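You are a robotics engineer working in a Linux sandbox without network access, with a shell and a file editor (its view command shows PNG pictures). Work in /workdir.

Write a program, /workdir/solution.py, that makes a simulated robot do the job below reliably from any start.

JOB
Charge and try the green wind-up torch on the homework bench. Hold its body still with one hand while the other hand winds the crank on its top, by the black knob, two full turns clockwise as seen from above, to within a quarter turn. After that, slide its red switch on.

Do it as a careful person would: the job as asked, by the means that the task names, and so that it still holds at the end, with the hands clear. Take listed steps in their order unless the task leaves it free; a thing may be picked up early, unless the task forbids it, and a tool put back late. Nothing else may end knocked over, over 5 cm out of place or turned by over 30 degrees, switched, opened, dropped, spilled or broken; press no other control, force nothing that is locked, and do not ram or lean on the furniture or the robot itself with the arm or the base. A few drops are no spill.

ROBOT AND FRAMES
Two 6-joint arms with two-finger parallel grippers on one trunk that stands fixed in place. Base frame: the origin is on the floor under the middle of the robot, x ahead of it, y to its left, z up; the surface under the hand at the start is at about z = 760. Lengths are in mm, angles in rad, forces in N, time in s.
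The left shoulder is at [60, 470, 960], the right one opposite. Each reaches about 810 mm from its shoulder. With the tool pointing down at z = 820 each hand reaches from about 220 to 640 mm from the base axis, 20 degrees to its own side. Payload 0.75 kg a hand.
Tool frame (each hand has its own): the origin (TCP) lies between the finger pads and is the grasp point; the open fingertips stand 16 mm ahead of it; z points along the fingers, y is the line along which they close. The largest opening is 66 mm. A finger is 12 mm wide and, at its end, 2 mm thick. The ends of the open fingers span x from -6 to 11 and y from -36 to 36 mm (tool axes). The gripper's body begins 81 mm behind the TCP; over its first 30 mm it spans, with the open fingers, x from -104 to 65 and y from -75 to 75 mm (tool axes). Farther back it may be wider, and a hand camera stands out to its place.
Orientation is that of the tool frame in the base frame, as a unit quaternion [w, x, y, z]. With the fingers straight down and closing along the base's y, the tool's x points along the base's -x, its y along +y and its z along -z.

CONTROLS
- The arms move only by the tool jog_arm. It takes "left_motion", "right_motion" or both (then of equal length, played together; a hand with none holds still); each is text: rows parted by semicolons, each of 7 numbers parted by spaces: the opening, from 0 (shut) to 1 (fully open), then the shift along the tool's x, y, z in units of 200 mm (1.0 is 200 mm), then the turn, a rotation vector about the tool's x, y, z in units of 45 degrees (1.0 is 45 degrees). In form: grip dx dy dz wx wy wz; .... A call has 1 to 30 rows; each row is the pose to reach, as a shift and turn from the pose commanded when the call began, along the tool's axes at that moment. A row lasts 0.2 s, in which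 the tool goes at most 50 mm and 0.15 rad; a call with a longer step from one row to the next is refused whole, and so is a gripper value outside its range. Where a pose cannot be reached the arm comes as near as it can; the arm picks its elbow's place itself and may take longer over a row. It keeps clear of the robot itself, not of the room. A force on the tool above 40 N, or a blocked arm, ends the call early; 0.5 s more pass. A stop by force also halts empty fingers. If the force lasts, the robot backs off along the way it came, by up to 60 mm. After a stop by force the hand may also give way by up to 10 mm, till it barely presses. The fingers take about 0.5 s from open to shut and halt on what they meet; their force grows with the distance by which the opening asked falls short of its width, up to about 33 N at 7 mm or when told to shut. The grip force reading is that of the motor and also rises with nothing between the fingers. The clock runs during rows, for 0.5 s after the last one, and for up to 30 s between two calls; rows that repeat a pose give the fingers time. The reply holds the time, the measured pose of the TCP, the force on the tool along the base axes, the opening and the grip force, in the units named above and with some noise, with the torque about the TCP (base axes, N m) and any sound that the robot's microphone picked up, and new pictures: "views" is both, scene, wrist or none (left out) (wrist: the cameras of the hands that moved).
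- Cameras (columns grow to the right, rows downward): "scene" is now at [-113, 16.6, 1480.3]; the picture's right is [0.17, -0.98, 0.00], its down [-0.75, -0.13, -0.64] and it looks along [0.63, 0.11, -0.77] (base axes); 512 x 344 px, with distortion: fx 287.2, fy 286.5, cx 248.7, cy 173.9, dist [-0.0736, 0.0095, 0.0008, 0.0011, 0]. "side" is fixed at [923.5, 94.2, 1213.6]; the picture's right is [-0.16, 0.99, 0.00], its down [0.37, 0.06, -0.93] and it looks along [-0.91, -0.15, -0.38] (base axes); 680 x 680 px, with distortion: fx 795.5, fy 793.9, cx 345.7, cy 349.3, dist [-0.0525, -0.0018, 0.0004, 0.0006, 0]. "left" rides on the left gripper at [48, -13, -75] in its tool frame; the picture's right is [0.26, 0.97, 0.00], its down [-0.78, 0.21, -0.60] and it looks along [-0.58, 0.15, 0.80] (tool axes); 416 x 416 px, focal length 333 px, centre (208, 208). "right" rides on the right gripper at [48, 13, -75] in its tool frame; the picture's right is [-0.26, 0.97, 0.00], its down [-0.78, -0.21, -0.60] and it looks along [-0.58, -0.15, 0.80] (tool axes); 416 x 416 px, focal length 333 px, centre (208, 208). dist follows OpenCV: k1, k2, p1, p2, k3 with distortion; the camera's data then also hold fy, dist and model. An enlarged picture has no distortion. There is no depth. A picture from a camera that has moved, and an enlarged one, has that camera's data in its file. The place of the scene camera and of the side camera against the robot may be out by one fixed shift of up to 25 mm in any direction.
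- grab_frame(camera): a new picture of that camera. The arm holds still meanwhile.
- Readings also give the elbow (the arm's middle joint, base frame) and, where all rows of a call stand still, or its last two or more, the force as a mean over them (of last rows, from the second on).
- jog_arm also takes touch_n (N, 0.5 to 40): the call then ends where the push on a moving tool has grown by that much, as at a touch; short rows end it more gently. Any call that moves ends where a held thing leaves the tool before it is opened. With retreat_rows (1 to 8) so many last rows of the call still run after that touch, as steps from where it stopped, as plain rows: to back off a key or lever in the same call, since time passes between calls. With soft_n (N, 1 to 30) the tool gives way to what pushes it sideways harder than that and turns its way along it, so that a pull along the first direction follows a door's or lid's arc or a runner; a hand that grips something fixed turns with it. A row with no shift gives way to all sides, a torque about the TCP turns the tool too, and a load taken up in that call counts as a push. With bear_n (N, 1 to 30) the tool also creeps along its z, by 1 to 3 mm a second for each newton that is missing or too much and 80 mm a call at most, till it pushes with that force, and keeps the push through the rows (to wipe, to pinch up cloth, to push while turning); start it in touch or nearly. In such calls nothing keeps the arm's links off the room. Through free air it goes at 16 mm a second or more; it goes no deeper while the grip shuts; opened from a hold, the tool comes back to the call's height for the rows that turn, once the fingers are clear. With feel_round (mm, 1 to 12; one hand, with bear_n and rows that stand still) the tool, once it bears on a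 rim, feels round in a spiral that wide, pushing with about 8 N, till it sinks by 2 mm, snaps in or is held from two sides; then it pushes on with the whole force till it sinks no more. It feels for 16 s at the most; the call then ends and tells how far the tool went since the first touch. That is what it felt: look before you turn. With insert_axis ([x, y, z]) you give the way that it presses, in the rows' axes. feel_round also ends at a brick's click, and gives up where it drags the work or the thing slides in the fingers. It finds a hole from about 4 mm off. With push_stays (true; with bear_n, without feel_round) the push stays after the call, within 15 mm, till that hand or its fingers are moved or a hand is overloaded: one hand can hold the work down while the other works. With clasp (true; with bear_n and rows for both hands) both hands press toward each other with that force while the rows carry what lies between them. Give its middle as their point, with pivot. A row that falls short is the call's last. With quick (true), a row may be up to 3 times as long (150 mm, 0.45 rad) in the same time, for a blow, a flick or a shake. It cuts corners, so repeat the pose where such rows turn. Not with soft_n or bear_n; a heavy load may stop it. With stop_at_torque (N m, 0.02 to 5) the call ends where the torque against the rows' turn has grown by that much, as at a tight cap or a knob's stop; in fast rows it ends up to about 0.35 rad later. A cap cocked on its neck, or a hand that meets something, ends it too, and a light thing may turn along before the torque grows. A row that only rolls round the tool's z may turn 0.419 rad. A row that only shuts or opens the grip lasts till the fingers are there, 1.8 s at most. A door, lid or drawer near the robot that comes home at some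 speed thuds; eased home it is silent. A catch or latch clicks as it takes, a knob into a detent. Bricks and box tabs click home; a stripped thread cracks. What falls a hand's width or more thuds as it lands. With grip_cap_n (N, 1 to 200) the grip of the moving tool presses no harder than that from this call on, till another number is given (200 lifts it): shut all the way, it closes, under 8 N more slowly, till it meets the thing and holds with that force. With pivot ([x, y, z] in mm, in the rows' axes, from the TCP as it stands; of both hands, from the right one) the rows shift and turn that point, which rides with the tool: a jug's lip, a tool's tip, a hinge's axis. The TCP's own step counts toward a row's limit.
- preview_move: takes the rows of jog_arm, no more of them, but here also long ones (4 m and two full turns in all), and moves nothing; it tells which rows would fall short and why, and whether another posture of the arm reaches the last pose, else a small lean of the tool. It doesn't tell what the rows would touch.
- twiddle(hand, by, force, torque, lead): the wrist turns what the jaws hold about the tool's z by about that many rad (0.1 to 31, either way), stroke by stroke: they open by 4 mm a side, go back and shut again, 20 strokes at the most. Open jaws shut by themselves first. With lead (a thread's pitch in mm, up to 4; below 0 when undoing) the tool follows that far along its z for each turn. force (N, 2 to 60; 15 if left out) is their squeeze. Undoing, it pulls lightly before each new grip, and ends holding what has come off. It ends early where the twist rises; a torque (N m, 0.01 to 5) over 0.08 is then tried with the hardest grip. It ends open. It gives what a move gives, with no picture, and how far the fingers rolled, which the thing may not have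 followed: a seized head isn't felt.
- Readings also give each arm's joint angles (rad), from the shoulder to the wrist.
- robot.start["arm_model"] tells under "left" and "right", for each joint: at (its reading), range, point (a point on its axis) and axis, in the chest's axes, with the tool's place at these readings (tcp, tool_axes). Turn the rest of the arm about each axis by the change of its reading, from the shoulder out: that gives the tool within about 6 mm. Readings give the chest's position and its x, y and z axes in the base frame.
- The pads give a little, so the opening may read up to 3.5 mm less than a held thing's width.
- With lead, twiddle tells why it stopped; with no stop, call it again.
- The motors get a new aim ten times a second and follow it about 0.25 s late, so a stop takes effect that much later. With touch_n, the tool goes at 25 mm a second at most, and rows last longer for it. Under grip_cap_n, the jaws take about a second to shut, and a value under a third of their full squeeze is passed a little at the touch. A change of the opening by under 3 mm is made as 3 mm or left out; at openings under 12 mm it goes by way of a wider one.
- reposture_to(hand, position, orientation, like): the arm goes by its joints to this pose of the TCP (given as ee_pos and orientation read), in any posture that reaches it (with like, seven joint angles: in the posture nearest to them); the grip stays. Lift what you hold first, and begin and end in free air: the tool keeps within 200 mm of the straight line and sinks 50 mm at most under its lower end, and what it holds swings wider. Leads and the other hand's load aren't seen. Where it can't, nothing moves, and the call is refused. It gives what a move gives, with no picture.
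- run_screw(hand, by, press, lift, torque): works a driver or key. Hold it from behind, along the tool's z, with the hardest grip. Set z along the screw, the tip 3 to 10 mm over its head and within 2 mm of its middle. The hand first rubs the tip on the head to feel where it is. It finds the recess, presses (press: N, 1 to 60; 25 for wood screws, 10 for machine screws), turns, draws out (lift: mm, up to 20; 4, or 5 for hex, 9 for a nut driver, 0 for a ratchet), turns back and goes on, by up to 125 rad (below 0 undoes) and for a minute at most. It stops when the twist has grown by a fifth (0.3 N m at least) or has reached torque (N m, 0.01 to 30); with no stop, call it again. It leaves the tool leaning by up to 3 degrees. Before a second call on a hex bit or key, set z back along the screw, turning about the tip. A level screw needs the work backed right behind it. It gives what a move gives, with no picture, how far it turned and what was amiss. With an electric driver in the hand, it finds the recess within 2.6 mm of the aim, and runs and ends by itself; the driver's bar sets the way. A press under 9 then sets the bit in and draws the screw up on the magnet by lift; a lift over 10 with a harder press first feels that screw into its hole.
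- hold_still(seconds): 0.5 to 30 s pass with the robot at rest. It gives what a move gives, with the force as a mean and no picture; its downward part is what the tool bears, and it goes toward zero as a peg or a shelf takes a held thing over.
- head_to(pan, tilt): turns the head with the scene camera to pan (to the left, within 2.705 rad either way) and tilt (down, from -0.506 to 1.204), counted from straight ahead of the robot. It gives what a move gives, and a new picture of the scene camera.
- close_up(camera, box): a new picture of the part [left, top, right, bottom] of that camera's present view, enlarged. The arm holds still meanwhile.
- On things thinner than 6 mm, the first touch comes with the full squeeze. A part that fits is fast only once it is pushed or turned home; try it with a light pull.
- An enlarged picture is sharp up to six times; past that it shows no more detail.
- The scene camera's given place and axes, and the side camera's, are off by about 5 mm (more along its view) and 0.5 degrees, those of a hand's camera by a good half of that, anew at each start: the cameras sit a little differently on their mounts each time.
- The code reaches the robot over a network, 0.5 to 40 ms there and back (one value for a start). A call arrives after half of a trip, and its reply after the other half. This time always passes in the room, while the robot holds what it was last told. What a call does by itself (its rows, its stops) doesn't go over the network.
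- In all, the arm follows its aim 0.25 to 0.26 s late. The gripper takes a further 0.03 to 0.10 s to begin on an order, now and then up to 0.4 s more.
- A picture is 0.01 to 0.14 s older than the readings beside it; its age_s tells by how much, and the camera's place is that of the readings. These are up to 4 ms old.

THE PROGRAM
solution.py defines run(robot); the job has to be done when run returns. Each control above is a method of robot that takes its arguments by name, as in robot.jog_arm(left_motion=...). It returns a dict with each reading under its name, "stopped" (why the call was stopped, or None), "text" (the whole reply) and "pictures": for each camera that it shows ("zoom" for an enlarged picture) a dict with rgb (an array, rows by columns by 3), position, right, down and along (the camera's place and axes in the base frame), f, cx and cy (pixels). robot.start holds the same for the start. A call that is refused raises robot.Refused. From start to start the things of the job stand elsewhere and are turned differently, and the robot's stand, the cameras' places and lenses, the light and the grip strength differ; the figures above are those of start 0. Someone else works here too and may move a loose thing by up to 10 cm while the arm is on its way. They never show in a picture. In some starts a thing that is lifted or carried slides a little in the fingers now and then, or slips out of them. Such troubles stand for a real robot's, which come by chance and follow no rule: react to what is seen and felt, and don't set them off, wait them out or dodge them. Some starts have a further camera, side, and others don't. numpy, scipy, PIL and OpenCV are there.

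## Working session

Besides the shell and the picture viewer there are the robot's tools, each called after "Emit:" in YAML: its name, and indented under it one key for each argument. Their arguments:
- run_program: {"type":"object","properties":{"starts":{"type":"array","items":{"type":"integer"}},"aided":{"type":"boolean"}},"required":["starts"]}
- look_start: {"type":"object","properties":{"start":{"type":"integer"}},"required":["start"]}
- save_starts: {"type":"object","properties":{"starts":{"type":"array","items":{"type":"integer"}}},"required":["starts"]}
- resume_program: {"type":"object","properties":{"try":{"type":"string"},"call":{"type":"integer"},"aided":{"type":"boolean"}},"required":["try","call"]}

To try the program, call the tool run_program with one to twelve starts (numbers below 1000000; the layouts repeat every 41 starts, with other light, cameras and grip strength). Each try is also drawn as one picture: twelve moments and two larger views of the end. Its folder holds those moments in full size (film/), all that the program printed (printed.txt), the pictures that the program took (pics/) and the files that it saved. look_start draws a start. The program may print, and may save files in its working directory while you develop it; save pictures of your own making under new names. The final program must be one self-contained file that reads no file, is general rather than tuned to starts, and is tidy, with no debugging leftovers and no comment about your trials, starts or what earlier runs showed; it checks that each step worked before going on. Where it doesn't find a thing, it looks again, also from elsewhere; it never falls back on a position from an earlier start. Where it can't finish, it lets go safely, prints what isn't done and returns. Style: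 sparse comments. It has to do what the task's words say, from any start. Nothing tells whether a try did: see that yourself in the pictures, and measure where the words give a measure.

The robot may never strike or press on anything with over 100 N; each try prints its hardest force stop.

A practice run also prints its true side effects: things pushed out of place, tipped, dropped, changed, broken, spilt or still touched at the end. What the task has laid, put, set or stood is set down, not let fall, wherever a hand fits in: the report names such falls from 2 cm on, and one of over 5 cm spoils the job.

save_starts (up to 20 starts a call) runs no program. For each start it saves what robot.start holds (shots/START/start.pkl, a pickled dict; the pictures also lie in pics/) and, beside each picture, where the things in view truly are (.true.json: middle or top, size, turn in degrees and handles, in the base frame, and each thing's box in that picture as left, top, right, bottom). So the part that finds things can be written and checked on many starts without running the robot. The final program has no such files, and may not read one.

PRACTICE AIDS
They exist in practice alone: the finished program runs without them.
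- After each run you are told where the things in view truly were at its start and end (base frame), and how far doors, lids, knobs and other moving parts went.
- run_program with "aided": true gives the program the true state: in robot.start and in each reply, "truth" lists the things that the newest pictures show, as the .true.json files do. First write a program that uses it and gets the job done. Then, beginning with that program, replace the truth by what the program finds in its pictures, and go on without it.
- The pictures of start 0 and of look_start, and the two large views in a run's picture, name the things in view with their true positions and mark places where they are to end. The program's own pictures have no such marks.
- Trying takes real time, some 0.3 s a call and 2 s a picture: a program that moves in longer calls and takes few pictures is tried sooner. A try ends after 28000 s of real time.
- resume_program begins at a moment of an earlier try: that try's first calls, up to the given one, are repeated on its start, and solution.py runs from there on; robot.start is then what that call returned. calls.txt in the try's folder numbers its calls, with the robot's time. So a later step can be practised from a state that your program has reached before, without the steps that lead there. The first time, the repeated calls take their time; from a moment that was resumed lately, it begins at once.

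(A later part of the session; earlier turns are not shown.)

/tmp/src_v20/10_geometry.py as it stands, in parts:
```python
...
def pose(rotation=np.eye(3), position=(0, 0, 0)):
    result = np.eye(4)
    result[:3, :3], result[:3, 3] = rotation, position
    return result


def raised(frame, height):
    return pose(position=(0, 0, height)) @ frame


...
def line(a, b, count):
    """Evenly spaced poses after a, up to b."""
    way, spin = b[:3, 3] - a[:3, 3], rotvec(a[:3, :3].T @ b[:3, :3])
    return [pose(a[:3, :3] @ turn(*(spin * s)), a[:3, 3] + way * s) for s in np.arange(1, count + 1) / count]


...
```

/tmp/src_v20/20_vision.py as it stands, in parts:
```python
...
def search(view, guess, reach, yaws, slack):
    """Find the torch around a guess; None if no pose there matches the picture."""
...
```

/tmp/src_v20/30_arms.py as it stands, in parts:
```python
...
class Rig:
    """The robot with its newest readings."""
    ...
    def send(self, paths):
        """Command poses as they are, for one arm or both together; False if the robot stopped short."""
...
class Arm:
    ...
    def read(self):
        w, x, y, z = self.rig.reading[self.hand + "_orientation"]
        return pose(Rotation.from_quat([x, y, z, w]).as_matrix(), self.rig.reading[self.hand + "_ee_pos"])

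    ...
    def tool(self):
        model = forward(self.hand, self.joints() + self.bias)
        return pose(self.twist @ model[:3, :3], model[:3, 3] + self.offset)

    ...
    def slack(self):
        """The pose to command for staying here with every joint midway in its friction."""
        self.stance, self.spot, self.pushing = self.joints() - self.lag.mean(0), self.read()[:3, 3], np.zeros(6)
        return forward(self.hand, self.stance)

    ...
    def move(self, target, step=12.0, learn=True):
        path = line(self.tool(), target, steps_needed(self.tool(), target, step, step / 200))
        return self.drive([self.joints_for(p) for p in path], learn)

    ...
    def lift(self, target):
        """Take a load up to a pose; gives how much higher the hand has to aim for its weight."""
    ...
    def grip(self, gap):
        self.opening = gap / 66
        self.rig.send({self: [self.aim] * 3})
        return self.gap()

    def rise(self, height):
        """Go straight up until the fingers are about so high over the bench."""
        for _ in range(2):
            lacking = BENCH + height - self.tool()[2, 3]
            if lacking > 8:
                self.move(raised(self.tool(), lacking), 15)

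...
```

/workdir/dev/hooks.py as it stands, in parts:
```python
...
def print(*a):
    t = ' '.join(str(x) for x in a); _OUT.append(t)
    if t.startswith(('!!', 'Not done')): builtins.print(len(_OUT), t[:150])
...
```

View /workdir/runs/039_start5/film.png

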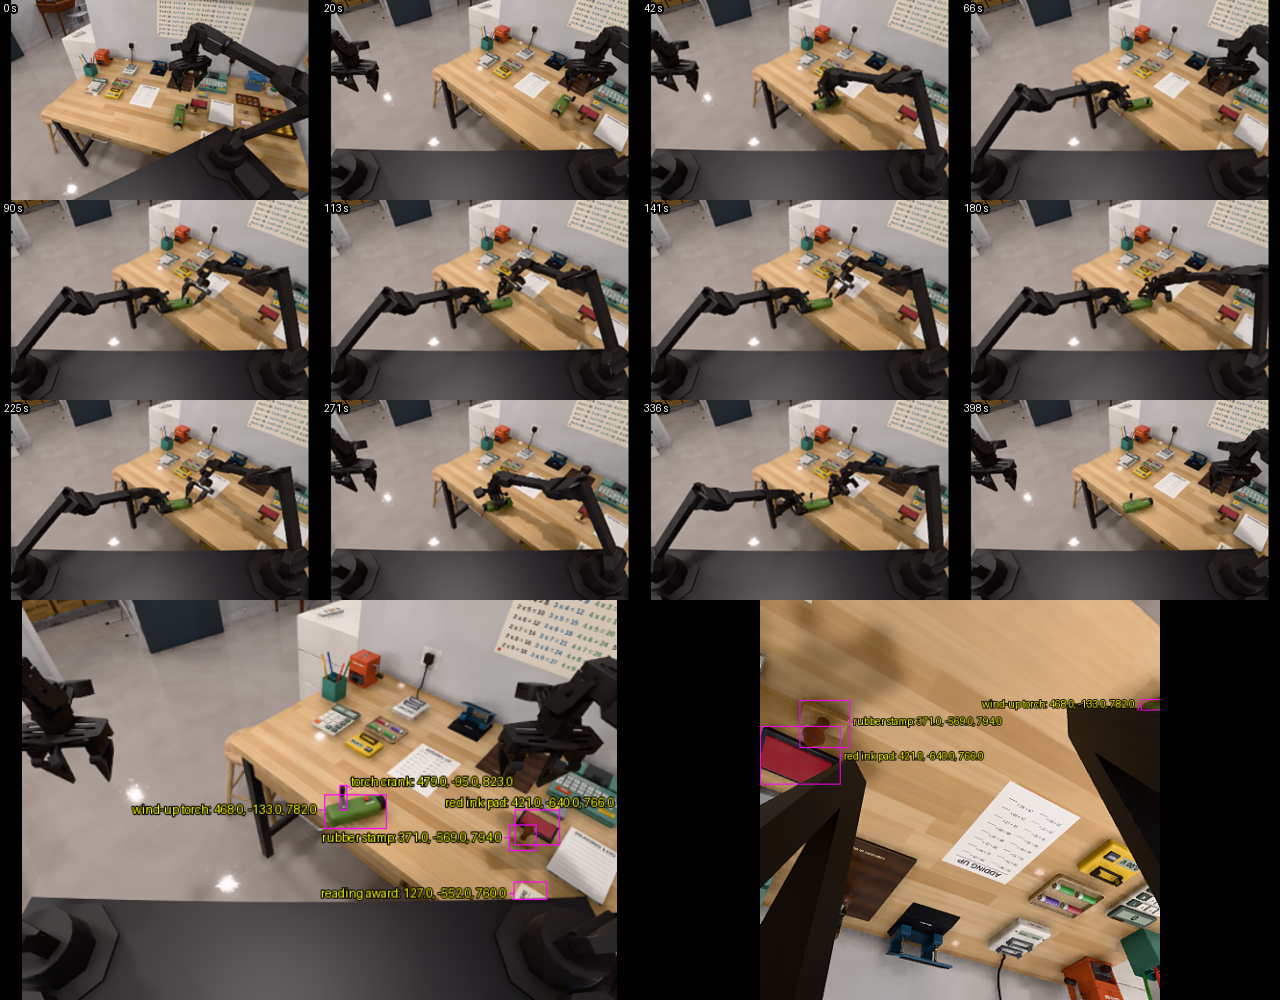

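```bash
cd /workdir && ls runs/039_start5 | grep -v fit; grep -n -E '^(>>|!!)|SUNK| T \[' runs/039_start5/log.txt | awk -F: '$1>318' | sed -E 's/lag=\[[^]]*\] //' | cut -c1-200 | sed -n 1,140p
```

```text
calls.txt
film
film.png
log.pkl
log.txt
moves.pkl
pics
printed.txt
solution.py
319:  l t=245.8 rows=1 tool=[462.  -84.  782.2] F=[-5.8, 5.8, -0.1] gap=54.8/21.5   T [468.0, -132.0, 783.0] yaw -75.0 tilt 0 crank 733.0 sw 0.0
320:  l t=247.1 rows=3 tool=[462.3 -85.  783.1] F=[0.2, -0.5, -0.3] gap=65.7/0.0   T [468.0, -132.0, 782.0] yaw -75.0 tilt 0 crank 733.0 sw 0.0
321:  l t=248.6 rows=5 tool=[462.6 -85.7 822.3] F=[-3.0, 2.9, -8.7] gap=65.7/0.1   T [468.0, -132.0, 782.0] yaw -75.0 tilt 0 crank 733.0 sw 0.0
322:  l t=249.9 rows=4 tool=[461.9 -85.2 869.6] F=[-1.5, 2.3, -7.4] gap=65.7/0.0   T [468.0, -132.0, 782.0] yaw -75.0 tilt 0 crank 733.0 sw 0.0
323:  l t=250.8 rows=2 tool=[461.9 -84.9 890.4] F=[-1.5, 2.7, -8.0] gap=65.7/0.0   T [468.0, -132.0, 782.0] yaw -75.0 tilt 0 crank 733.0 sw 0.0
324:  l t=255.9 rows=23 tool=[ 295.7  378.9 1085.5] F=[9.8, -5.1, 6.8] gap=65.7/0.1   T [468.0, -132.0, 782.0] yaw -75.0 tilt 0 crank 733.0 sw 0.0
326:>> inspect right [-19.  -0.  32.]/0/0
327:  r t=263.2 rows=18 tool=[ 485.3 -157.   890.4] F=[-15.8, -12.7, 0.3] gap=66.0/0.1   T [468.0, -132.0, 782.0] yaw -75.0 tilt 0 crank 733.0 sw 0.0
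328:  r t=264.1 rows=2 tool=[ 477.  -149.3  896.1] F=[20.5, 15.3, -0.6] gap=66.0/0.1   T [468.0, -132.0, 782.0] yaw -75.0 tilt 0 crank 733.0 sw 0.0
329:  r t=265.0 rows=2 tool=[ 485.4 -157.8  887.5] F=[-15.9, -11.6, -1.1] gap=66.0/0.0   T [468.0, -132.0, 782.0] yaw -75.0 tilt 0 crank 733.0 sw 0.0
333:>> grasp right [-19.  -0.  32.]/0/0
334:  r t=266.9 rows=5 tool=[ 463.7 -115.4  873.5] F=[-17.0, -16.3, -0.2] gap=66.0/0.0   T [468.0, -132.0, 782.0] yaw -75.0 tilt 0 crank 733.0 sw 0.0
337:  r t=268.4 rows=4 tool=[ 467.8 -111.8  835.5] F=[2.9, 3.9, 4.7] gap=66.0/0.0   T [468.0, -132.0, 782.0] yaw -75.0 tilt 0 crank 733.0 sw 0.0
340:  r t=269.5 rows=2 tool=[ 463.9 -117.   828.9] F=[1.6, 1.7, 4.0] gap=66.0/0.0   T [468.0, -132.0, 782.0] yaw -75.0 tilt 0 crank 733.0 sw 0.0
341:  r t=271.0 rows=5 tool=[ 467.2 -114.5  792.3] F=[0.5, 1.4, 4.8] gap=66.0/0.2   T [468.0, -132.0, 782.0] yaw -75.0 tilt 0 crank 733.0 sw 0.0
342:  r t=272.4 rows=3 tool=[ 467.4 -114.5  792. ] F=[12.2, 12.2, 10.0] gap=54.8/21.6   T [469.0, -132.0, 783.0] yaw -75.0 tilt 0 crank 733.0 sw 0.0
343:>> carry right [ 480. -135.  760.]/110/0
346:  r t=274.2 rows=6 tool=[ 462.6 -118.9  814. ] F=[-2.1, 0.3, -12.6] gap=54.8/20.3   T [464.0, -136.0, 805.0] yaw -75.0 tilt 2 crank 733.0 sw 0.0
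347:  r t=275.5 rows=4 tool=[ 462.9 -119.2  824.6] F=[0.4, 0.3, -12.4] gap=54.8/21.1   T [464.0, -136.0, 816.0] yaw -75.0 tilt 2 crank 733.0 sw 0.0
349:    SUNK 0.09790992007128041
350:  r t=278.1 rows=9 tool=[ 471.4 -124.   814.2] F=[-18.5, -15.0, -1.2] gap=54.8/21.0   T [462.0, -141.0, 806.0] yaw -106.0 tilt 1 crank 733.0 sw 0.0
352:    SUNK 0.12898402047961827
353:  r t=280.6 rows=9 tool=[ 478.4 -131.2  814.4] F=[-17.2, -14.9, -0.6] gap=54.8/20.6   T [460.0, -143.0, 806.0] yaw -136.0 tilt 1 crank 733.0 sw 0.0
355:    SUNK 0
356:  r t=283.2 rows=9 tool=[ 482.2 -141.8  810.2] F=[-7.0, -4.8, -2.5] gap=54.8/20.9   T [459.0, -145.0, 802.0] yaw -166.0 tilt 2 crank 733.0 sw 0.0
358:    SUNK 0.06684411520675676
359:  r t=285.7 rows=9 tool=[ 483.6 -150.2  813.1] F=[-3.0, -0.9, -0.1] gap=54.8/21.0   T [460.0, -143.0, 805.0] yaw 164.0 tilt 1 crank 733.0 sw 0.0
361:    SUNK 0.10311889821705207
362:  r t=288.2 rows=9 tool=[ 483.8 -155.6  812.2] F=[13.6, 11.8, -9.3] gap=54.8/20.9   T [466.0, -139.0, 804.0] yaw 133.0 tilt 1 crank 733.0 sw 0.0
364:    SUNK 0
365:  r t=290.6 rows=8 tool=[ 481.  -157.   812.8] F=[-10.3, -8.7, -1.6] gap=54.8/20.9   T [471.0, -136.0, 804.0] yaw 107.0 tilt 1 crank 733.0 sw 0.0
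367:    SUNK 0
368:  r t=292.5 rows=6 tool=[ 481.  -156.6  791. ] F=[10.3, 6.5, 13.5] gap=54.8/21.1   T [471.0, -135.0, 782.0] yaw 107.0 tilt 0 crank 733.0 sw 0.0
369:>> release right
370:  r t=293.2 rows=1 tool=[ 480.9 -156.5  791.1] F=[-4.4, -3.4, -2.2] gap=54.8/20.9   T [471.0, -135.0, 783.0] yaw 107.0 tilt 0 crank 733.0 sw 0.0
371:  r t=294.3 rows=3 tool=[ 479.9 -157.   791.3] F=[-3.1, -3.5, 0.2] gap=65.7/0.1   T [471.0, -135.0, 782.0] yaw 106.0 tilt 0 crank 733.0 sw 0.0
372:  r t=295.8 rows=5 tool=[ 477.  -159.   825.8] F=[-2.0, -1.4, -8.0] gap=65.7/0.1   T [471.0, -135.0, 782.0] yaw 106.0 tilt 0 crank 733.0 sw 0.0
373:  r t=296.9 rows=3 tool=[ 476.  -160.   870.6] F=[-0.4, -1.4, -8.7] gap=65.7/0.1   T [471.0, -135.0, 782.0] yaw 106.0 tilt 0 crank 733.0 sw 0.0
374:  r t=298.0 rows=2 tool=[ 475.9 -159.5  890.3] F=[-1.3, -1.0, -7.9] gap=65.7/0.0   T [471.0, -135.0, 782.0] yaw 106.0 tilt 0 crank 733.0 sw 0.0
375:  r t=302.1 rows=18 tool=[ 297.2 -380.6 1083.1] F=[11.4, 6.2, 5.0] gap=65.7/0.1   T [471.0, -135.0, 782.0] yaw 106.0 tilt 0 crank 733.0 sw 0.0
376:>> inspect left [71.5 -0.  27.1]/-180/40
377:  l t=307.6 rows=23 tool=[442.9 -52.4 888. ] F=[-13.7, 15.4, 2.1] gap=65.7/0.1   T [471.0, -135.0, 782.0] yaw 106.0 tilt 0 crank 733.0 sw 0.0
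378:  l t=308.6 rows=2 tool=[450.6 -40.3 893.3] F=[15.8, -18.2, -2.5] gap=65.7/0.1   T [471.0, -135.0, 782.0] yaw 106.0 tilt 0 crank 733.0 sw 0.0
379:  l t=309.5 rows=2 tool=[442.6 -53.4 889.7] F=[-15.0, 17.0, 1.4] gap=65.7/0.1   T [471.0, -135.0, 782.0] yaw 106.0 tilt 0 crank 733.0 sw 0.0
383:>> grasp left [71.5 -0.  27.1]/-180/40
384:  l t=310.9 rows=3 tool=[452.6 -51.6 866.8] F=[-14.9, 14.5, 2.0] gap=65.7/0.1   T [471.0, -135.0, 782.0] yaw 106.0 tilt 0 crank 733.0 sw 0.0
387:  l t=312.4 rows=4 tool=[453.6 -52.  823.3] F=[3.5, -3.8, 5.4] gap=65.7/0.1   T [471.0, -135.0, 782.0] yaw 106.0 tilt 0 crank 733.0 sw 0.0
390:  l t=313.5 rows=2 tool=[451.5 -50.7 821. ] F=[16.8, -16.4, -7.3] gap=65.7/0.1   T [471.0, -135.0, 782.0] yaw 106.0 tilt 0 crank 733.0 sw 0.0
391:  l t=314.6 rows=2 tool=[451.5 -50.6 825.8] F=[15.7, -15.7, -7.4] gap=65.7/0.1   T [471.0, -135.0, 782.0] yaw 106.0 tilt 0 crank 733.0 sw 0.0
392:  l t=316.3 rows=6 tool=[457.8 -63.  791.4] F=[-13.1, 15.0, 5.9] gap=65.7/0.0   T [471.0, -135.0, 782.0] yaw 106.0 tilt 0 crank 733.0 sw 0.0
393:  l t=317.2 rows=2 tool=[457.5 -61.6 785.3] F=[0.7, 0.6, 4.1] gap=65.7/0.1   T [471.0, -135.0, 782.0] yaw 106.0 tilt 0 crank 733.0 sw 0.0
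394:  l t=318.1 rows=2 tool=[456.3 -61.8 785.2] F=[17.0, -18.7, -9.1] gap=65.7/0.1   T [471.0, -135.0, 782.0] yaw 106.0 tilt 0 crank 733.0 sw 0.0
395:  l t=319.4 rows=3 tool=[456.1 -61.3 785.4] F=[8.3, -7.8, -2.1] gap=54.8/21.3   T [471.0, -136.0, 783.0] yaw 107.0 tilt 0 crank 733.0 sw 0.0
398:  l t=320.8 rows=3 tool=[456.1 -57.9 784.1] F=[7.8, -9.0, 16.9] gap=54.8/21.5   T [470.0, -135.0, 782.0] yaw 107.0 tilt 0 crank 733.0 sw 0.0
399:>> switch_on right
400:>> inspect right [-45.5  -0.   27.1]/0/40
401:  r t=324.7 rows=17 tool=[ 500.6 -194.3  890.5] F=[-17.7, -5.0, 1.2] gap=65.7/0.0   T [470.0, -135.0, 782.0] yaw 107.0 tilt 0 crank 733.0 sw 0.0
402:  r t=325.6 rows=2 tool=[ 492.7 -186.9  895.5] F=[17.2, 5.0, -4.0] gap=65.7/0.0   T [470.0, -135.0, 782.0] yaw 107.0 tilt 0 crank 733.0 sw 0.0
403:  r t=326.5 rows=2 tool=[ 499.6 -195.6  893. ] F=[-18.6, -5.0, 1.2] gap=65.7/0.0   T [470.0, -135.0, 782.0] yaw 107.0 tilt 0 crank 733.0 sw 0.0
407:  r t=328.2 rows=5 tool=[ 506.4 -194.5  869.8] F=[-11.7, -6.3, 3.0] gap=65.7/0.1   T [470.0, -135.0, 782.0] yaw 107.0 tilt 0 crank 733.0 sw 0.0
410:  r t=329.9 rows=3 tool=[ 505.8 -195.2  867.4] F=[-12.8, -5.8, 2.4] gap=2.6/0.1   T [470.0, -135.0, 782.0] yaw 107.0 tilt 0 crank 733.0 sw 0.0
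411:  r t=331.2 rows=4 tool=[ 502.3 -196.4  841.7] F=[4.1, 0.5, 5.4] gap=2.6/0.0   T [470.0, -135.0, 782.0] yaw 107.0 tilt 0 crank 733.0 sw 0.0
412:  r t=332.1 rows=2 tool=[ 498.9 -198.1  835.6] F=[-17.0, -7.4, 1.5] gap=2.6/0.0   T [470.0, -135.0, 782.0] yaw 107.0 tilt 0 crank 733.0 sw 0.0
413:  r t=333.0 rows=2 tool=[ 500.5 -197.7  838.4] F=[0.2, -0.2, -8.3] gap=2.6/0.0   T [470.0, -134.0, 782.0] yaw 107.0 tilt 0 crank 733.0 sw 0.0
414:  r t=334.6 rows=5 tool=[ 503.6 -195.1  825.2] F=[-1.8, -3.2, 10.9] gap=2.6/0.1   T [470.0, -134.0, 782.0] yaw 107.0 tilt 0 crank 733.0 sw 0.0
415:>> push_switch right
416:  r t=335.6 rows=2 tool=[ 504.2 -195.   825.2] F=[-15.1, -10.9, 9.9] gap=2.6/0.4   T [470.0, -134.0, 782.0] yaw 107.0 tilt 0 crank 733.0 sw 0.0
417:  l t=335.6 rows=2 tool=[455.5 -57.  783.7] F=[-1.5, 1.2, 20.2] gap=54.8/20.9   T [470.0, -134.0, 782.0] yaw 107.0 tilt 0 crank 733.0 sw 0.0
418:    LABOUR f=0.0 err [-6.2 -2.6  5.9] torch [ 477.  -129.4] 107.2 travel -8.2  T [470.0, -134.0, 782.0] yaw 107.0 tilt 0 crank 733.0 sw 0.0
419:  r t=336.6 rows=2 tool=[ 504.7 -194.6  825.3] F=[-17.2, -14.0, 8.2] gap=2.6/0.3   T [470.0, -134.0, 782.0] yaw 108.0 tilt 0 crank 733.0 sw 0.0
420:  l t=336.6 rows=2 tool=[455.5 -57.  783.7] F=[2.1, 1.1, 19.0] gap=54.8/20.8   T [470.0, -134.0, 782.0] yaw 108.0 tilt 0 crank 733.0 sw 0.0
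421:    LABOUR f=3.0 err [-4.8 -2.6  6. ] torch [ 477.2 -129.4] 107.5 travel -8.0  T [470.0, -134.0, 782.0] yaw 108.0 tilt 0 crank 733.0 sw 0.0
422:  r t=337.5 rows=2 tool=[ 504.8 -194.3  825.4] F=[-1.0, -12.0, 11.1] gap=2.6/0.1   T [470.0, -134.0, 782.0] yaw 108.0 tilt 0 crank 733.0 sw 0.0
423:  l t=337.5 rows=2 tool=[455.5 -57.  783.6] F=[0.0, 6.4, 21.6] gap=54.8/21.4   T [470.0, -134.0, 782.0] yaw 108.0 tilt 0 crank 733.0 sw 0.0
424:    LABOUR f=6.0 err [-4.7 -3.2  6.1] torch [ 477.  -129.4] 107.3 travel -7.8  T [470.0, -134.0, 782.0] yaw 108.0 tilt 0 crank 733.0 sw 0.0
425:  r t=338.6 rows=2 tool=[ 504.9 -194.   825.4] F=[-5.6, -16.4, 11.1] gap=2.6/0.6   T [470.0, -134.0, 782.0] yaw 108.0 tilt 0 crank 733.0 sw 0.0
426:  l t=338.6 rows=2 tool=[455.4 -57.  783.6] F=[-8.9, 16.0, 19.7] gap=54.8/20.9   T [470.0, -134.0, 782.0] yaw 108.0 tilt 0 crank 733.0 sw 0.0
427:    LABOUR f=9.0 err [-4.8 -3.3  6.1] torch [ 477.  -129.3] 107.4 travel -7.6  T [470.0, -134.0, 782.0] yaw 108.0 tilt 0 crank 733.0 sw 0.0
428:  r t=339.3 rows=1 tool=[ 505.  -193.9  825.5] F=[-4.2, -2.2, -0.1] gap=2.6/0.3   T [470.0, -134.0, 782.0] yaw 108.0 tilt 0 crank 733.0 sw 0.0
429:  l t=339.3 rows=1 tool=[455.6 -57.1 783.4] F=[11.4, -9.4, 20.9] gap=54.8/20.7   T [470.0, -134.0, 782.0] yaw 108.0 tilt 0 crank 733.0 sw 0.0
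430:  r t=340.6 rows=4 tool=[ 502.2 -195.1  848.5] F=[4.0, 2.3, -7.5] gap=2.6/0.1   T [470.0, -134.0, 782.0] yaw 108.0 tilt 0 crank 733.0 sw 0.0
431:  r t=342.1 rows=3 tool=[ 502.  -195.5  849.4] F=[8.7, 3.6, -6.2] gap=66.0/0.1   T [470.0, -134.0, 782.0] yaw 108.0 tilt 0 crank 733.0 sw 0.0
432:  r t=343.1 rows=2 tool=[ 500.9 -195.2  869.2] F=[-1.6, -0.3, -8.3] gap=66.0/0.1   T [470.0, -134.0, 783.0] yaw 108.0 tilt 0 crank 733.0 sw 0.0
435:  r t=344.8 rows=3 tool=[ 500.2 -195.7  869.7] F=[4.3, 2.3, -7.0] gap=2.3/0.1   T [470.0, -134.0, 782.0] yaw 108.0 tilt 0 crank 733.0 sw 0.0
436:  r t=346.1 rows=4 tool=[ 504.9 -194.1  843.1] F=[3.6, 1.1, 5.2] gap=2.3/0.0   T [470.0, -134.0, 782.0] yaw 108.0 tilt 0 crank 733.0 sw 0.0
437:  r t=347.0 rows=2 tool=[ 501.3 -195.2  837.9] F=[4.4, 1.8, 4.6] gap=2.3/0.1   T [470.0, -134.0, 782.0] yaw 108.0 tilt 0 crank 733.0 sw 0.0
438:  r t=348.5 rows=5 tool=[ 502.8 -196.2  823.8] F=[-2.9, -1.6, 9.8] gap=2.6/1.0   T [470.0, -134.0, 782.0] yaw 108.0 tilt 0 crank 733.0 sw 0.0
439:>> push_switch right
440:  r t=349.4 rows=2 tool=[ 502.9 -195.7  823.6] F=[-9.2, -8.2, 8.8] gap=2.6/0.2   T [470.0, -134.0, 782.0] yaw 108.0 tilt 0 crank 733.0 sw 0.0
441:  l t=349.4 rows=2 tool=[455.3 -56.9 783.4] F=[0.8, -0.3, 19.0] gap=54.8/21.1   T [470.0, -134.0, 782.0] yaw 108.0 tilt 0 crank 733.0 sw 0.0
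442:    LABOUR f=0.0 err [-4.9 -0.2  4.3] torch [ 477.3 -129.3] 107.7 travel -8.7  T [470.0, -134.0, 782.0] yaw 108.0 tilt 0 crank 733.0 sw 0.0
443:  r t=350.3 rows=2 tool=[ 503.9 -195.2  823.9] F=[-19.1, -15.0, 8.8] gap=1.0/0.0   T [470.0, -134.0, 782.0] yaw 108.0 tilt 0 crank 733.0 sw 0.0
444:  l t=350.3 rows=2 tool=[455.2 -57.  783.4] F=[-10.0, 12.2, 20.3] gap=54.8/20.9   T [470.0, -134.0, 782.0] yaw 108.0 tilt 0 crank 733.0 sw 0.0
445:    LABOUR f=3.0 err [-4.8 -1.6  4.6] torch [ 477.1 -129.3] 107.6 travel -8.5  T [470.0, -134.0, 782.0] yaw 108.0 tilt 0 crank 733.0 sw 0.0
446:  r t=351.2 rows=2 tool=[ 503.9 -195.2  823.8] F=[2.9, -9.6, 11.3] gap=1.3/0.0   T [470.0, -134.0, 782.0] yaw 108.0 tilt 0 crank 733.0 sw 0.0
447:  l t=351.2 rows=2 tool=[455.2 -57.  783.4] F=[-9.0, 14.0, 20.0] gap=54.8/21.0   T [470.0, -134.0, 782.0] yaw 108.0 tilt 0 crank 733.0 sw 0.0
448:    LABOUR f=6.0 err [-5.  -1.8  4.5] torch [ 477.  -129.3] 107.6 travel -8.6  T [470.0, -134.0, 782.0] yaw 108.0 tilt 0 crank 733.0 sw 0.0
449:  r t=352.1 rows=2 tool=[ 503.9 -195.3  823.8] F=[-4.9, -16.8, 9.2] gap=1.7/0.1   T [470.0, -134.0, 782.0] yaw 108.0 tilt 0 crank 733.0 sw 0.0
450:  l t=352.1 rows=2 tool=[455.3 -57.1 783.3] F=[3.0, 4.1, 22.4] gap=54.8/21.3   T [470.0, -134.0, 782.0] yaw 108.0 tilt 0 crank 733.0 sw 0.0
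451:    LABOUR f=9.0 err [-5.  -1.7  4.5] torch [ 477.1 -129.4] 107.6 travel -8.5  T [470.0, -134.0, 782.0] yaw 108.0 tilt 0 crank 733.0 sw 0.0
452:  r t=353.0 rows=2 tool=[ 503.9 -195.2  823.8] F=[4.5, -15.6, 13.1] gap=1.7/0.0   T [470.0, -134.0, 782.0] yaw 108.0 tilt 0 crank 733.0 sw 0.0
453:  l t=353.0 rows=2 tool=[455.2 -57.1 783.2] F=[-9.1, 17.9, 20.5] gap=54.8/20.9   T [470.0, -134.0, 782.0] yaw 108.0 tilt 0 crank 733.0 sw 0.0
454:    LABOUR f=12.0 err [-5.  -1.5  4.5] torch [ 477.1 -129.3] 107.7 travel -8.6  T [470.0, -134.0, 782.0] yaw 108.0 tilt 0 crank 733.0 sw 0.0
455:  r t=353.9 rows=2 tool=[ 504.  -195.2  823.8] F=[-1.4, -20.0, 9.4] gap=1.7/0.0   T [470.0, -134.0, 782.0] yaw 108.0 tilt 0 crank 733.0 sw 0.0
456:  l t=353.9 rows=2 tool=[455.2 -57.1 783.2] F=[-13.8, 22.1, 21.9] gap=54.8/21.3   T [470.0, -134.0, 782.0] yaw 108.0 tilt 0 crank 733.0 sw 0.0
457:    LABOUR f=15.0 err [-4.9 -1.8  4.5] torch [ 477.  -129.4] 107.6 travel -8.5  T [470.0, -134.0, 782.0] yaw 108.0 tilt 0 crank 733.0 sw 0.0
458:  r t=355.1 rows=2 tool=[ 504. -195.  824.] F=[6.4, 2.5, 2.0] gap=1.7/0.0 stopped in row 2 (left hand): the force on the tool passed its limit at 40 N (the readings are from after the stop); the c
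459:  l t=355.1 rows=2 tool=[455.3 -57.5 783.3] F=[-0.8, -0.3, 1.2] gap=54.8/21.1 stopped in row 2 (left hand): the force on the tool passed its limit at 40 N (the readings are from after the stop); t
460:    LABOUR f=18.0 err [-4.5 -1.9  4.7] torch [ 477.1 -129.7] 107.6 travel -8.0  T [470.0, -134.0, 783.0] yaw 108.0 tilt 0 crank 733.0 sw 0.0
461:  r t=356.0 rows=1 tool=[ 503.9 -195.1  824.2] F=[-3.3, -1.1, -4.6] gap=2.3/0.1   T [471.0, -134.0, 782.0] yaw 108.0 tilt 0 crank 733.0 sw 0.0
462:  l t=356.0 rows=1 tool=[455.7 -57.4 783. ] F=[3.1, -1.3, 18.4] gap=54.8/20.9   T [471.0, -134.0, 782.0] yaw 108.0 tilt 0 crank 733.0 sw 0.0
463:  r t=357.3 rows=4 tool=[ 503.5 -195.   852.8] F=[-1.9, -0.2, -8.9] gap=2.3/0.0   T [471.0, -134.0, 782.0] yaw 108.0 tilt 0 crank 733.0 sw 0.0
464:  r t=358.8 rows=3 tool=[ 503.8 -195.2  854.8] F=[4.3, 1.7, -6.7] gap=66.0/0.0   T [471.0, -134.0, 782.0] yaw 108.0 tilt 0 crank 733.0 sw 0.0
465:  r t=359.8 rows=2 tool=[ 501.9 -196.4  870.1] F=[-1.9, -0.2, -9.3] gap=66.0/0.1   T [470.0, -134.0, 782.0] yaw 108.0 tilt 0 crank 733.0 sw 0.0
468:  r t=361.4 rows=3 tool=[ 503.  -196.8  872.3] F=[10.1, 4.8, -5.4] gap=2.3/0.0   T [470.0, -134.0, 782.0] yaw 108.0 tilt 0 crank 733.0 sw 0.0
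469:  r t=362.9 rows=5 tool=[ 504.5 -194.7  846.7] F=[3.7, 1.6, 5.7] gap=2.3/0.1   T [470.0, -134.0, 782.0] yaw 108.0 tilt 0 crank 733.0 sw 0.0
470:  r t=363.9 rows=2 tool=[ 501.3 -196.2  836.8] F=[0.1, -0.6, 3.6] gap=2.3/0.0   T [470.0, -134.0, 782.0] yaw 108.0 tilt 0 crank 733.0 sw 0.0
471:  r t=364.8 rows=2 tool=[ 501.7 -197.6  836.5] F=[-17.1, -6.7, 1.2] gap=2.3/0.0   T [470.0, -134.0, 782.0] yaw 108.0 tilt 0 crank 733.0 sw 0.0
472:  r t=365.7 rows=2 tool=[ 503.3 -196.1  838.4] F=[-16.5, -6.2, 0.4] gap=2.3/0.0   T [470.0, -134.0, 782.0] yaw 108.0 tilt 0 crank 733.0 sw 0.0
473:  r t=367.2 rows=5 tool=[ 504.4 -195.5  823.6] F=[2.6, 0.3, 9.8] gap=2.0/0.1   T [470.0, -134.0, 782.0] yaw 108.0 tilt 0 crank 733.0 sw 0.0
474:>> push_switch right
475:  r t=368.1 rows=2 tool=[ 505.7 -195.2  823.5] F=[-14.3, -10.8, 7.7] gap=1.0/0.0   T [471.0, -134.0, 782.0] yaw 108.0 tilt 0 crank 733.0 sw 0.0
476:  l t=368.1 rows=2 tool=[456.1 -57.4 782.8] F=[2.5, -1.9, 18.2] gap=54.8/21.2   T [471.0, -134.0, 782.0] yaw 108.0 tilt 0 crank 733.0 sw 0.0
477:    LABOUR f=0.0 err [-5.  -2.9  4.2] torch [ 477.9 -129.8] 107.5 travel -8.4  T [471.0, -134.0, 782.0] yaw 108.0 tilt 0 crank 733.0 sw 0.0
478:  r t=369.0 rows=2 tool=[ 506.  -195.   823.4] F=[9.4, -4.3, 13.5] gap=1.0/0.0   T [471.0, -134.0, 782.0] yaw 108.0 tilt 0 crank 733.0 sw 0.0
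479:  l t=369.0 rows=2 tool=[456.1 -57.3 782.8] F=[3.7, -1.3, 15.9] gap=54.8/21.1   T [471.0, -134.0, 782.0] yaw 108.0 tilt 0 crank 733.0 sw 0.0
480:    LABOUR f=3.0 err [-5.  -3.   4.1] torch [ 477.9 -129.7] 107.6 travel -8.4  T [471.0, -134.0, 782.0] yaw 108.0 tilt 0 crank 733.0 sw 0.0
481:  r t=369.9 rows=2 tool=[ 505.7 -195.1  823.5] F=[3.1, -9.3, 9.3] gap=1.3/0.0   T [471.0, -134.0, 782.0] yaw 108.0 tilt 0 crank 733.0 sw 0.0
482:  l t=369.9 rows=2 tool=[456.  -57.4 782.8] F=[7.2, -1.7, 17.4] gap=54.8/21.0   T [471.0, -134.0, 782.0] yaw 108.0 tilt 0 crank 733.0 sw 0.0
483:    LABOUR f=6.0 err [-4.9 -3.   4.2] torch [ 477.7 -129.8] 107.5 travel -8.3  T [471.0, -134.0, 782.0] yaw 108.0 tilt 0 crank 733.0 sw 0.0
484:  r t=370.9 rows=2 tool=[ 504.8 -195.1  823.7] F=[-8.6, -16.1, 6.9] gap=3.0/0.6   T [471.0, -134.0, 782.0] yaw 108.0 tilt 0 crank 733.0 sw 0.0
485:  l t=370.9 rows=2 tool=[455.9 -57.4 782.9] F=[-4.3, 10.5, 15.8] gap=54.8/21.4   T [471.0, -134.0, 782.0] yaw 108.0 tilt 0 crank 733.0 sw 0.0
486:    LABOUR f=9.0 err [-4.7 -2.3  4.4] torch [ 477.6 -129.8] 107.5 travel -8.0  T [471.0, -134.0, 782.0] yaw 108.0 tilt 0 crank 733.0 sw 0.0
487:  r t=371.8 rows=2 tool=[ 505.2 -195.   823.6] F=[-6.0, -19.7, 8.8] gap=2.0/0.2   T [471.0, -133.0, 782.0] yaw 108.0 tilt 0 crank 733.0 sw 0.0
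488:  l t=371.8 rows=2 tool=[455.9 -57.4 782.8] F=[4.6, 3.9, 17.4] gap=54.8/20.9   T [471.0, -133.0, 782.0] yaw 108.0 tilt 0 crank 733.0 sw 0.0
489:    LABOUR f=12.0 err [-5.1 -2.6  4.3] torch [ 477.7 -129.7] 107.6 travel -8.1  T [471.0, -133.0, 782.0] yaw 108.0 tilt 0 crank 733.0 sw 0.0
490:  r t=372.7 rows=2 tool=[ 505.5 -194.9  823.4] F=[3.5, -18.5, 10.2] gap=1.7/0.0   T [471.0, -133.0, 782.0] yaw 108.0 tilt 0 crank 733.0 sw 0.0
491:  l t=372.7 rows=2 tool=[455.8 -57.3 782.7] F=[-7.8, 18.9, 18.2] gap=54.8/21.0   T [471.0, -133.0, 782.0] yaw 108.0 tilt 0 crank 733.0 sw 0.0
492:    LABOUR f=15.0 err [-5.2 -2.8  4.1] torch [ 477.6 -129.6] 107.6 travel -8.3  T [471.0, -133.0, 782.0] yaw 108.0 tilt 0 crank 733.0 sw 0.0
493:  r t=373.7 rows=2 tool=[ 505.7 -194.8  823.4] F=[8.9, -19.6, 12.8] gap=1.7/0.1   T [471.0, -133.0, 782.0] yaw 108.0 tilt 0 crank 733.0 sw 0.0
```

```bash
cd /workdir && python3 - <<'EOF'
import re,glob,numpy as np
for d in sorted(glob.glob('runs/03[6-9]_*')):
    try: L=open(d+'/log.txt').read().split('\n')
    except: continue
    out=[]; cur=None
    for l in L:
        if l.startswith('>> carry'): cur=[]; out.append(cur)
        elif l.startswith('>> release'): cur=None
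        m=re.search(r'T \[([-\d.]+), ([-\d.]+), ([-\d.]+)\] yaw ([-\d.]+) tilt (\d+)',l)
        if m and cur is not None: cur.append([float(x) for x in m.groups()])
    s=''
    for c in out:
        c=np.array(c); s+=' | d%.0f turn %.0f z %s'%(np.linalg.norm(c[-1,:2]-c[0,:2]),(c[-1,3]-c[0,3]+180)%360-180,(c[:,2]-782).astype(int).tolist())
    print(d[5:],s)
EOF
```

```text
037_start10  | d75 turn 11 z [34, 20, 1] | d125 turn -145 z [26, 33, 19, 19, 17, 17, 18, 1]
037_start16  | d57 turn -59 z [17, 36, 27, 31, 0]
037_start22  | d101 turn 20 z [26, 32, 16, 1]
037_start24  | d60 turn -9 z [29, 32, 19, 1]
037_start27  | d199 turn -32 z [27, 34, 18, 16, 1]
037_start28 
037_start29  | d207 turn -58 z [24, 32, 22, 20, 0]
037_start33  | d46 turn 37 z [27, 34, 18, 15, 0]
037_start39  | d130 turn -49 z [20, 28, 15, 14, 1] | d132 turn -34 z [28, 34, 19, 17, 0]
037_start4  | d38 turn 33 z [26, 35, 24, 23, 0]
037_start7  | d0 turn 0 z [4, 15, 0] | d3 turn 0 z [3, 8, 0] | d39 turn 125 z [26, 32, 25, 24, 21, 21, 20, 1]
037_start9  | d7 turn -1 z [1, 0] | d63 turn -12 z [20, 39, 26, 1]
038_start1 
038_start16  | d66 turn -45 z [21, 35, 22, 27, 0]
038_start31  | d74 turn -67 z [17, 35, 21, 20, 19, 0]
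038_start5  | d323 turn -9 z [32, 14, 12, 10, 9, 0] | d57 turn -24 z [25, 34, 19, 1]
039_start0  | d32 turn 71 z [25, 33, 22, 20, 20, 1]
039_start1  | d91 turn 12 z [23, 34, 24, 0]
039_start10  | d124 turn -125 z [28, 30, 13, 22, 21, 20, 19, 1]
039_start16  | d108 turn -4 z [19, 29, 19, 0] | d126 turn 134 z [27, 33, 17, 15, 18, 17, 18, 1]
039_start2  | d94 turn 27 z [26, 31, 21, 1]
039_start23  | d58 turn 5 z [23, 31, 19, 1]
039_start31  | d60 turn -68 z [27, 33, 16, 11, 11, 0] | d94 turn -11 z [25, 33, 18, 0]
039_start5  | d355 turn -33 z [31, 14, 15, 15, 13, 1] | d7 turn -178 z [23, 34, 24, 24, 20, 23, 22, 22, 0]
```

```bash
cd /workdir && grep -n -E '^(>>|!!)|SUNK| T \[|FIT' runs/039_start5/log.txt | awk -F: '$1>490' | sed -E 's/lag=\[[^]]*\] //' | cut -c1-220; grep -n FIT runs/039_start5/log.txt | tail -6; sed -n 1,70p runs/039_start5/calls.txt | cut -c1-100
```

```text
491:  l t=372.7 rows=2 tool=[455.8 -57.3 782.7] F=[-7.8, 18.9, 18.2] gap=54.8/21.0   T [471.0, -133.0, 782.0] yaw 108.0 tilt 0 crank 733.0 sw 0.0
492:    LABOUR f=15.0 err [-5.2 -2.8  4.1] torch [ 477.6 -129.6] 107.6 travel -8.3  T [471.0, -133.0, 782.0] yaw 108.0 tilt 0 crank 733.0 sw 0.0
493:  r t=373.7 rows=2 tool=[ 505.7 -194.8  823.4] F=[8.9, -19.6, 12.8] gap=1.7/0.1   T [471.0, -133.0, 782.0] yaw 108.0 tilt 0 crank 733.0 sw 0.0
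494:  l t=373.7 rows=2 tool=[455.8 -57.3 782.7] F=[-4.1, 15.3, 17.5] gap=54.8/21.5   T [471.0, -133.0, 782.0] yaw 108.0 tilt 0 crank 733.0 sw 0.0
495:    LABOUR f=18.0 err [-5.  -2.8  4.1] torch [ 477.8 -129.5] 107.7 travel -8.3  T [471.0, -133.0, 782.0] yaw 108.0 tilt 0 crank 733.0 sw 0.0
496:  r t=374.6 rows=2 tool=[ 493.7 -174.8  824.4] F=[-13.4, -17.2, 4.4] gap=2.3/0.2   T [467.0, -136.0, 783.0] yaw 108.0 tilt 0 crank 733.1 sw 14.0
497:  l t=374.6 rows=2 tool=[452.9 -59.6 782.8] F=[-3.8, 13.9, 17.9] gap=54.8/20.8   T [467.0, -136.0, 783.0] yaw 108.0 tilt 0 crank 733.1 sw 14.0
498:    LABOUR f=21.0 err [19.2 -2.1  5.1] torch [ 474.2 -132.1] 107.1 travel 15.9  T [467.0, -136.0, 783.0] yaw 108.0 tilt 0 crank 733.1 sw 14.0
499:  r t=375.5 rows=2 tool=[ 496.9 -171.   828.5] F=[21.4, -12.1, -3.7] gap=2.0/0.0   T [467.0, -134.0, 785.0] yaw 108.0 tilt 2 crank 733.1 sw 14.0
500:  l t=375.5 rows=2 tool=[453.6 -59.3 782. ] F=[-12.9, 17.4, 16.8] gap=55.1/20.6   T [467.0, -134.0, 785.0] yaw 108.0 tilt 2 crank 733.1 sw 14.0
501:    LABOUR f=21.0 err [-2.3 -6.5  9.2] torch [ 474.3 -132. ] 106.6 travel 18.6  T [467.0, -134.0, 785.0] yaw 108.0 tilt 2 crank 733.1 sw 14.0
502:  r t=376.4 rows=2 tool=[ 497.4 -170.5  828.4] F=[-8.7, -29.2, 8.4] gap=1.7/0.0   T [468.0, -134.0, 785.0] yaw 108.0 tilt 2 crank 733.1 sw 14.0
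503:  l t=376.4 rows=2 tool=[453.7 -59.1 781.9] F=[-6.9, 14.5, 17.4] gap=54.8/21.3   T [468.0, -134.0, 785.0] yaw 108.0 tilt 2 crank 733.1 sw 14.0
504:    LABOUR f=21.0 err [-4.9 -6.6  9.1] torch [ 474.7 -131.7] 106.8 travel 18.7  T [468.0, -134.0, 785.0] yaw 108.0 tilt 2 crank 733.1 sw 14.0
505:  r t=377.1 rows=1 tool=[ 497.8 -170.6  828.3] F=[1.0, -1.4, -1.6] gap=2.3/0.1   T [468.0, -134.0, 785.0] yaw 108.0 tilt 2 crank 733.1 sw 14.0
506:  l t=377.1 rows=1 tool=[453.7 -58.9 781.8] F=[-4.3, -0.9, 15.5] gap=54.8/21.0   T [468.0, -134.0, 785.0] yaw 108.0 tilt 2 crank 733.1 sw 14.0
507:  r t=378.6 rows=5 tool=[ 499.  -196.3  851.6] F=[18.2, 8.5, -4.9] gap=2.3/0.0   T [468.0, -134.0, 785.0] yaw 108.0 tilt 2 crank 733.1 sw 14.0
508:  r t=380.2 rows=3 tool=[ 497.7 -197.6  851.7] F=[18.8, 8.7, -4.2] gap=65.7/0.1   T [468.0, -134.0, 784.0] yaw 108.0 tilt 2 crank 733.1 sw 14.0
509:  r t=381.1 rows=2 tool=[ 498.5 -198.9  868.1] F=[-2.5, 0.8, -9.3] gap=65.7/0.0   T [468.0, -134.0, 784.0] yaw 108.0 tilt 2 crank 733.1 sw 14.0
510:FIT 58 [ 475.7 -130.2  762.1] yaw 107.9 tilt [-1.6  1.2] crank -103.1 slide 14.4 [53, 20, 38, 0, 0] [53, 29, 38, 0, 0] [0.1 0.1 0.6 0.3 0.7 0.2 4.  0.3] g 0.82 0.00 0.2s
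512:>> let_go
513:>> release right
514:  r t=382.1 rows=2 tool=[ 499.3 -202.8  890.1] F=[-1.1, 1.1, -8.9] gap=65.7/0.0   T [468.0, -134.0, 784.0] yaw 108.0 tilt 2 crank 733.1 sw 14.0
515:  r t=386.1 rows=17 tool=[ 298.6 -380.3 1086.7] F=[11.9, 3.6, 6.2] gap=65.7/0.1   T [468.0, -134.0, 784.0] yaw 108.0 tilt 2 crank 733.1 sw 14.0
516:>> release left
517:  l t=387.0 rows=1 tool=[453.3 -58.7 781.9] F=[-1.3, 0.0, 0.6] gap=54.8/21.0   T [468.0, -133.0, 784.0] yaw 109.0 tilt 1 crank 733.1 sw 14.0
518:  l t=388.3 rows=3 tool=[453.2 -58.8 782.3] F=[5.8, -7.0, -4.8] gap=66.0/0.0   T [468.0, -133.0, 782.0] yaw 108.0 tilt 0 crank 733.5 sw 14.0
519:  l t=389.8 rows=5 tool=[450.2 -51.4 825.7] F=[14.3, -16.2, -7.3] gap=66.0/0.0   T [468.0, -133.0, 782.0] yaw 108.0 tilt 0 crank 733.5 sw 14.0
520:  l t=390.9 rows=3 tool=[450.3 -49.5 869.4] F=[-2.5, 2.2, -7.6] gap=66.0/0.0   T [468.0, -133.0, 782.0] yaw 108.0 tilt 0 crank 733.5 sw 14.0
521:  l t=391.8 rows=2 tool=[449.8 -49.1 890. ] F=[-2.0, 0.7, -8.0] gap=66.0/0.0   T [468.0, -133.0, 782.0] yaw 108.0 tilt 0 crank 733.5 sw 14.0
522:  l t=397.5 rows=22 tool=[ 297.6  382.7 1084.6] F=[10.4, -5.5, 4.8] gap=66.0/0.0   T [468.0, -133.0, 782.0] yaw 108.0 tilt 0 crank 733.5 sw 14.0
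396:FIT 53 [ 478.1 -132.7  760.7] yaw 107.8 tilt [ 0.6 -0. ] crank -102.7 slide 0.0 [74, 0, 0, 0, 0] [75, 0, 0, 0, 0] [0.1 0.2 0.4 1.  0.4 0.2 4.  0.5] g 0.97 0.00 0.2s
405:FIT 54 [ 468.3 -138.7  753.5] yaw 109.7 tilt [ 0.4 -0.8] crank -103.1 slide -0.0 [67, 13, 28, 10, 15] [67, 19, 30, 18, 15] [0.1 0.1 0.4 0.3 0.5 0.1 0.7 0.3] g 0.88 0.00 0.2s
408:FIT 55 [ 477.3 -131.8  761. ] yaw 107.3 tilt [0.2 1. ] crank -103.1 slide 1.3 [57, 21, 36, 0, 0] [57, 25, 36, 0, 0] [0.1 0.1 0.5 0.4 0.7 0.2 4.  0.4] g 0.86 0.00 0.2s
433:FIT 56 [ 477.8 -129.2  761.4] yaw 107.3 tilt [ 0.4 -0.5] crank -103.1 slide 0.3 [53, 18, 37, 0, 0] [53, 26, 37, 0, 0] [0.1 0.1 0.6 0.3 0.7 0.2 4.  0.4] g 0.85 0.00 0.2s
466:FIT 57 [ 477.4 -129.2  760.4] yaw 107.4 tilt [ 0.2 -0.2] crank -103.1 slide 0.4 [52, 17, 35, 0, 0] [52, 25, 35, 0, 0] [0.1 0.1 0.6 0.4 0.8 0.2 4.  0.4] g 0.85 0.00 0.2s
510:FIT 58 [ 475.7 -130.2  762.1] yaw 107.9 tilt [-1.6  1.2] crank -103.1 slide 14.4 [53, 20, 38, 0, 0] [53, 29, 38, 0, 0] [0.1 0.1 0.6 0.3 0.7 0.2 4.  0.3] g 0.82 0.00 0.2s
1 2.4 s jog_arm
2 3.8 s head_to
3 3.8 s close_up
4 7.8 s jog_arm
5 8.9 s jog_arm
6 9.8 s jog_arm
7 9.8 s grab_frame
8 11.8 s jog_arm
9 11.8 s grab_frame
10 12.9 s jog_arm
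11 14.2 s jog_arm
12 14.2 s grab_frame
13 15.5 s jog_arm
14 16.5 s jog_arm
15 18.8 s jog_arm
16 19.8 s head_to
17 19.8 s close_up
18 23.6 s jog_arm
19 24.5 s jog_arm
20 25.4 s jog_arm
21 25.4 s grab_frame
22 27.2 s jog_arm
23 27.2 s grab_frame
24 28.3 s jog_arm
25 29.6 s jog_arm
26 29.6 s grab_frame
27 31.4 s jog_arm
28 32.9 s jog_arm
29 32.9 s grab_frame
30 34.8 s jog_arm
31 34.8 s grab_frame
32 37.3 s jog_arm
33 37.3 s grab_frame
34 39.9 s jog_arm
35 39.9 s grab_frame
36 42.4 s jog_arm
37 42.4 s grab_frame
38 43.9 s jog_arm
39 43.9 s grab_frame
40 45.2 s jog_arm
41 46.0 s jog_arm
42 47.3 s jog_arm
43 48.8 s jog_arm
44 50.2 s jog_arm
45 51.3 s jog_arm
46 55.6 s jog_arm
47 60.9 s jog_arm
48 61.8 s jog_arm
49 62.7 s jog_arm
50 62.7 s grab_frame
51 63.8 s jog_arm
52 63.9 s grab_frame
53 65.0 s jog_arm
54 66.3 s jog_arm
55 66.3 s grab_frame
56 67.4 s jog_arm
57 68.9 s jog_arm
58 70.2 s jog_arm
59 70.2 s grab_frame
60 71.5 s jog_arm
61 75.5 s jog_arm
62 76.5 s jog_arm
63 77.3 s jog_arm
64 77.4 s grab_frame
65 79.3 s jog_arm
66 79.3 s grab_frame
67 81.4 s jog_arm
68 81.4 s grab_frame
69 83.5 s jog_arm
70 83.5 s grab_frame
```

```bash
cd /workdir && cat > solution.py <<'EOF'
def run(robot):
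    robot.hold_still(seconds=1)
EOF
```

```text
(no output)
```

Emit:
resume_program:
  try: "039_start5"
  call: 46
  aided: true

```text
start 5: the program ran to its end; ended at 57 s after 1 calls; force stops 0; side effects: torch was pushed out of place; picture: runs/040_start5/film.png
truly, at the start (base frame, mm): wind-up torch middle [379.0, -461.0, 782.0], turned -39.0 degrees; torch crank middle [394.0, -503.0, 823.0], turned to 0.0 degrees (shut 0.0, open 360.0); wind-up torch switch middle [342.0, -437.0, 811.0], slid to 0.0 (shut 0.0, open 14.0); rubber stamp middle [371.0, -569.0, 794.0], turned -130.0 degrees; reading award middle [127.0, -552.0, 760.0], its own corners [[2.0, -578.0, 760.0], [110.0, -679.0, 760.0], [253.0, -525.0, 760.0], [145.0, -424.0, 760.0]], 100% lying open
truly, at the end (base frame, mm): wind-up torch middle [470.0, -132.0, 782.0], turned -74.0 degrees; torch crank middle [458.0, -175.0, 823.0], turned to -0.1 degrees (shut 0.0, open 360.0); wind-up torch switch middle [454.0, -91.0, 811.0], slid to 0.0 (shut 0.0, open 14.0); rubber stamp middle [371.0, -569.0, 794.0], turned -130.0 degrees; reading award middle [127.0, -552.0, 760.0], its own corners [[2.0, -578.0, 760.0], [110.0, -679.0, 760.0], [253.0, -525.0, 760.0], [145.0, -424.0, 760.0]], 100% lying open; red ink pad middle [421.0, -640.0, 766.0], turned -135.0 degrees
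truly, parts that move: torch crank turns from 0 (shut) to 360 (open) degrees: 0 at the start, -0.1 to 0 on the way, -0.1 at the end; wind-up torch switch slides from 0 (shut) to 14 (open) mm: 0 at the start, 0 to 0 on the way, 0 at the end; bench right drawer slides from 0 (shut) to 328 (open) mm: 0 at the start, 0 to 0 on the way, 0 at the end; label maker power key slides from 0 (shut) to 2 (open) mm: -0 at the start, -0 to -0 on the way, -0 at the end; label maker delete key slides from 0 (shut) to 2 (open) mm: -0 at the start, -0 to -0 on the way, -0 at the end; label maker u key slides from 0 (shut) to 2 (open) mm: -0 at the start, -0 to -0 on the way, -0 at the end; label maker l key slides from 0 (shut) to 2 (open) mm: -0 at the start, -0 to -0 on the way, -0 at the end; label maker print key slides from 0 (shut) to 2 (open) mm: -0 at the start, -0 to -0 on the way, -0 at the end
```

```bash
cd /workdir && cat > dev/e8.py <<'EOF'

def run(robot):
    rig = Rig(robot); arm = rig.arms['right']; arm.opening = 0.0
    def T():
        t = {x['name']: x for x in rig.reading.get('truth') or []}
        print(t.get('wind-up torch', {}).get('centre'))
    start = arm.tool()
    sag = arm.lift(raised(start, 33 if H < 33 else H)); T()
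    goal = pose(position=(0, D, 0)) @ start
    for p in line(start, goal, 4):
        arm.move(raised(p, H + sag), 12, learn=False); T()
    arm.move(raised(goal, -4), 5, learn=False); T()
    rig.send({arm: [arm.slack()]}); arm.grip(66); arm.rise(150); T()
EOF
(cat src/[123]*.py; echo "H, D = 60, 355"; cat dev/e8.py) > solution.py
```

```text
(no output)
```

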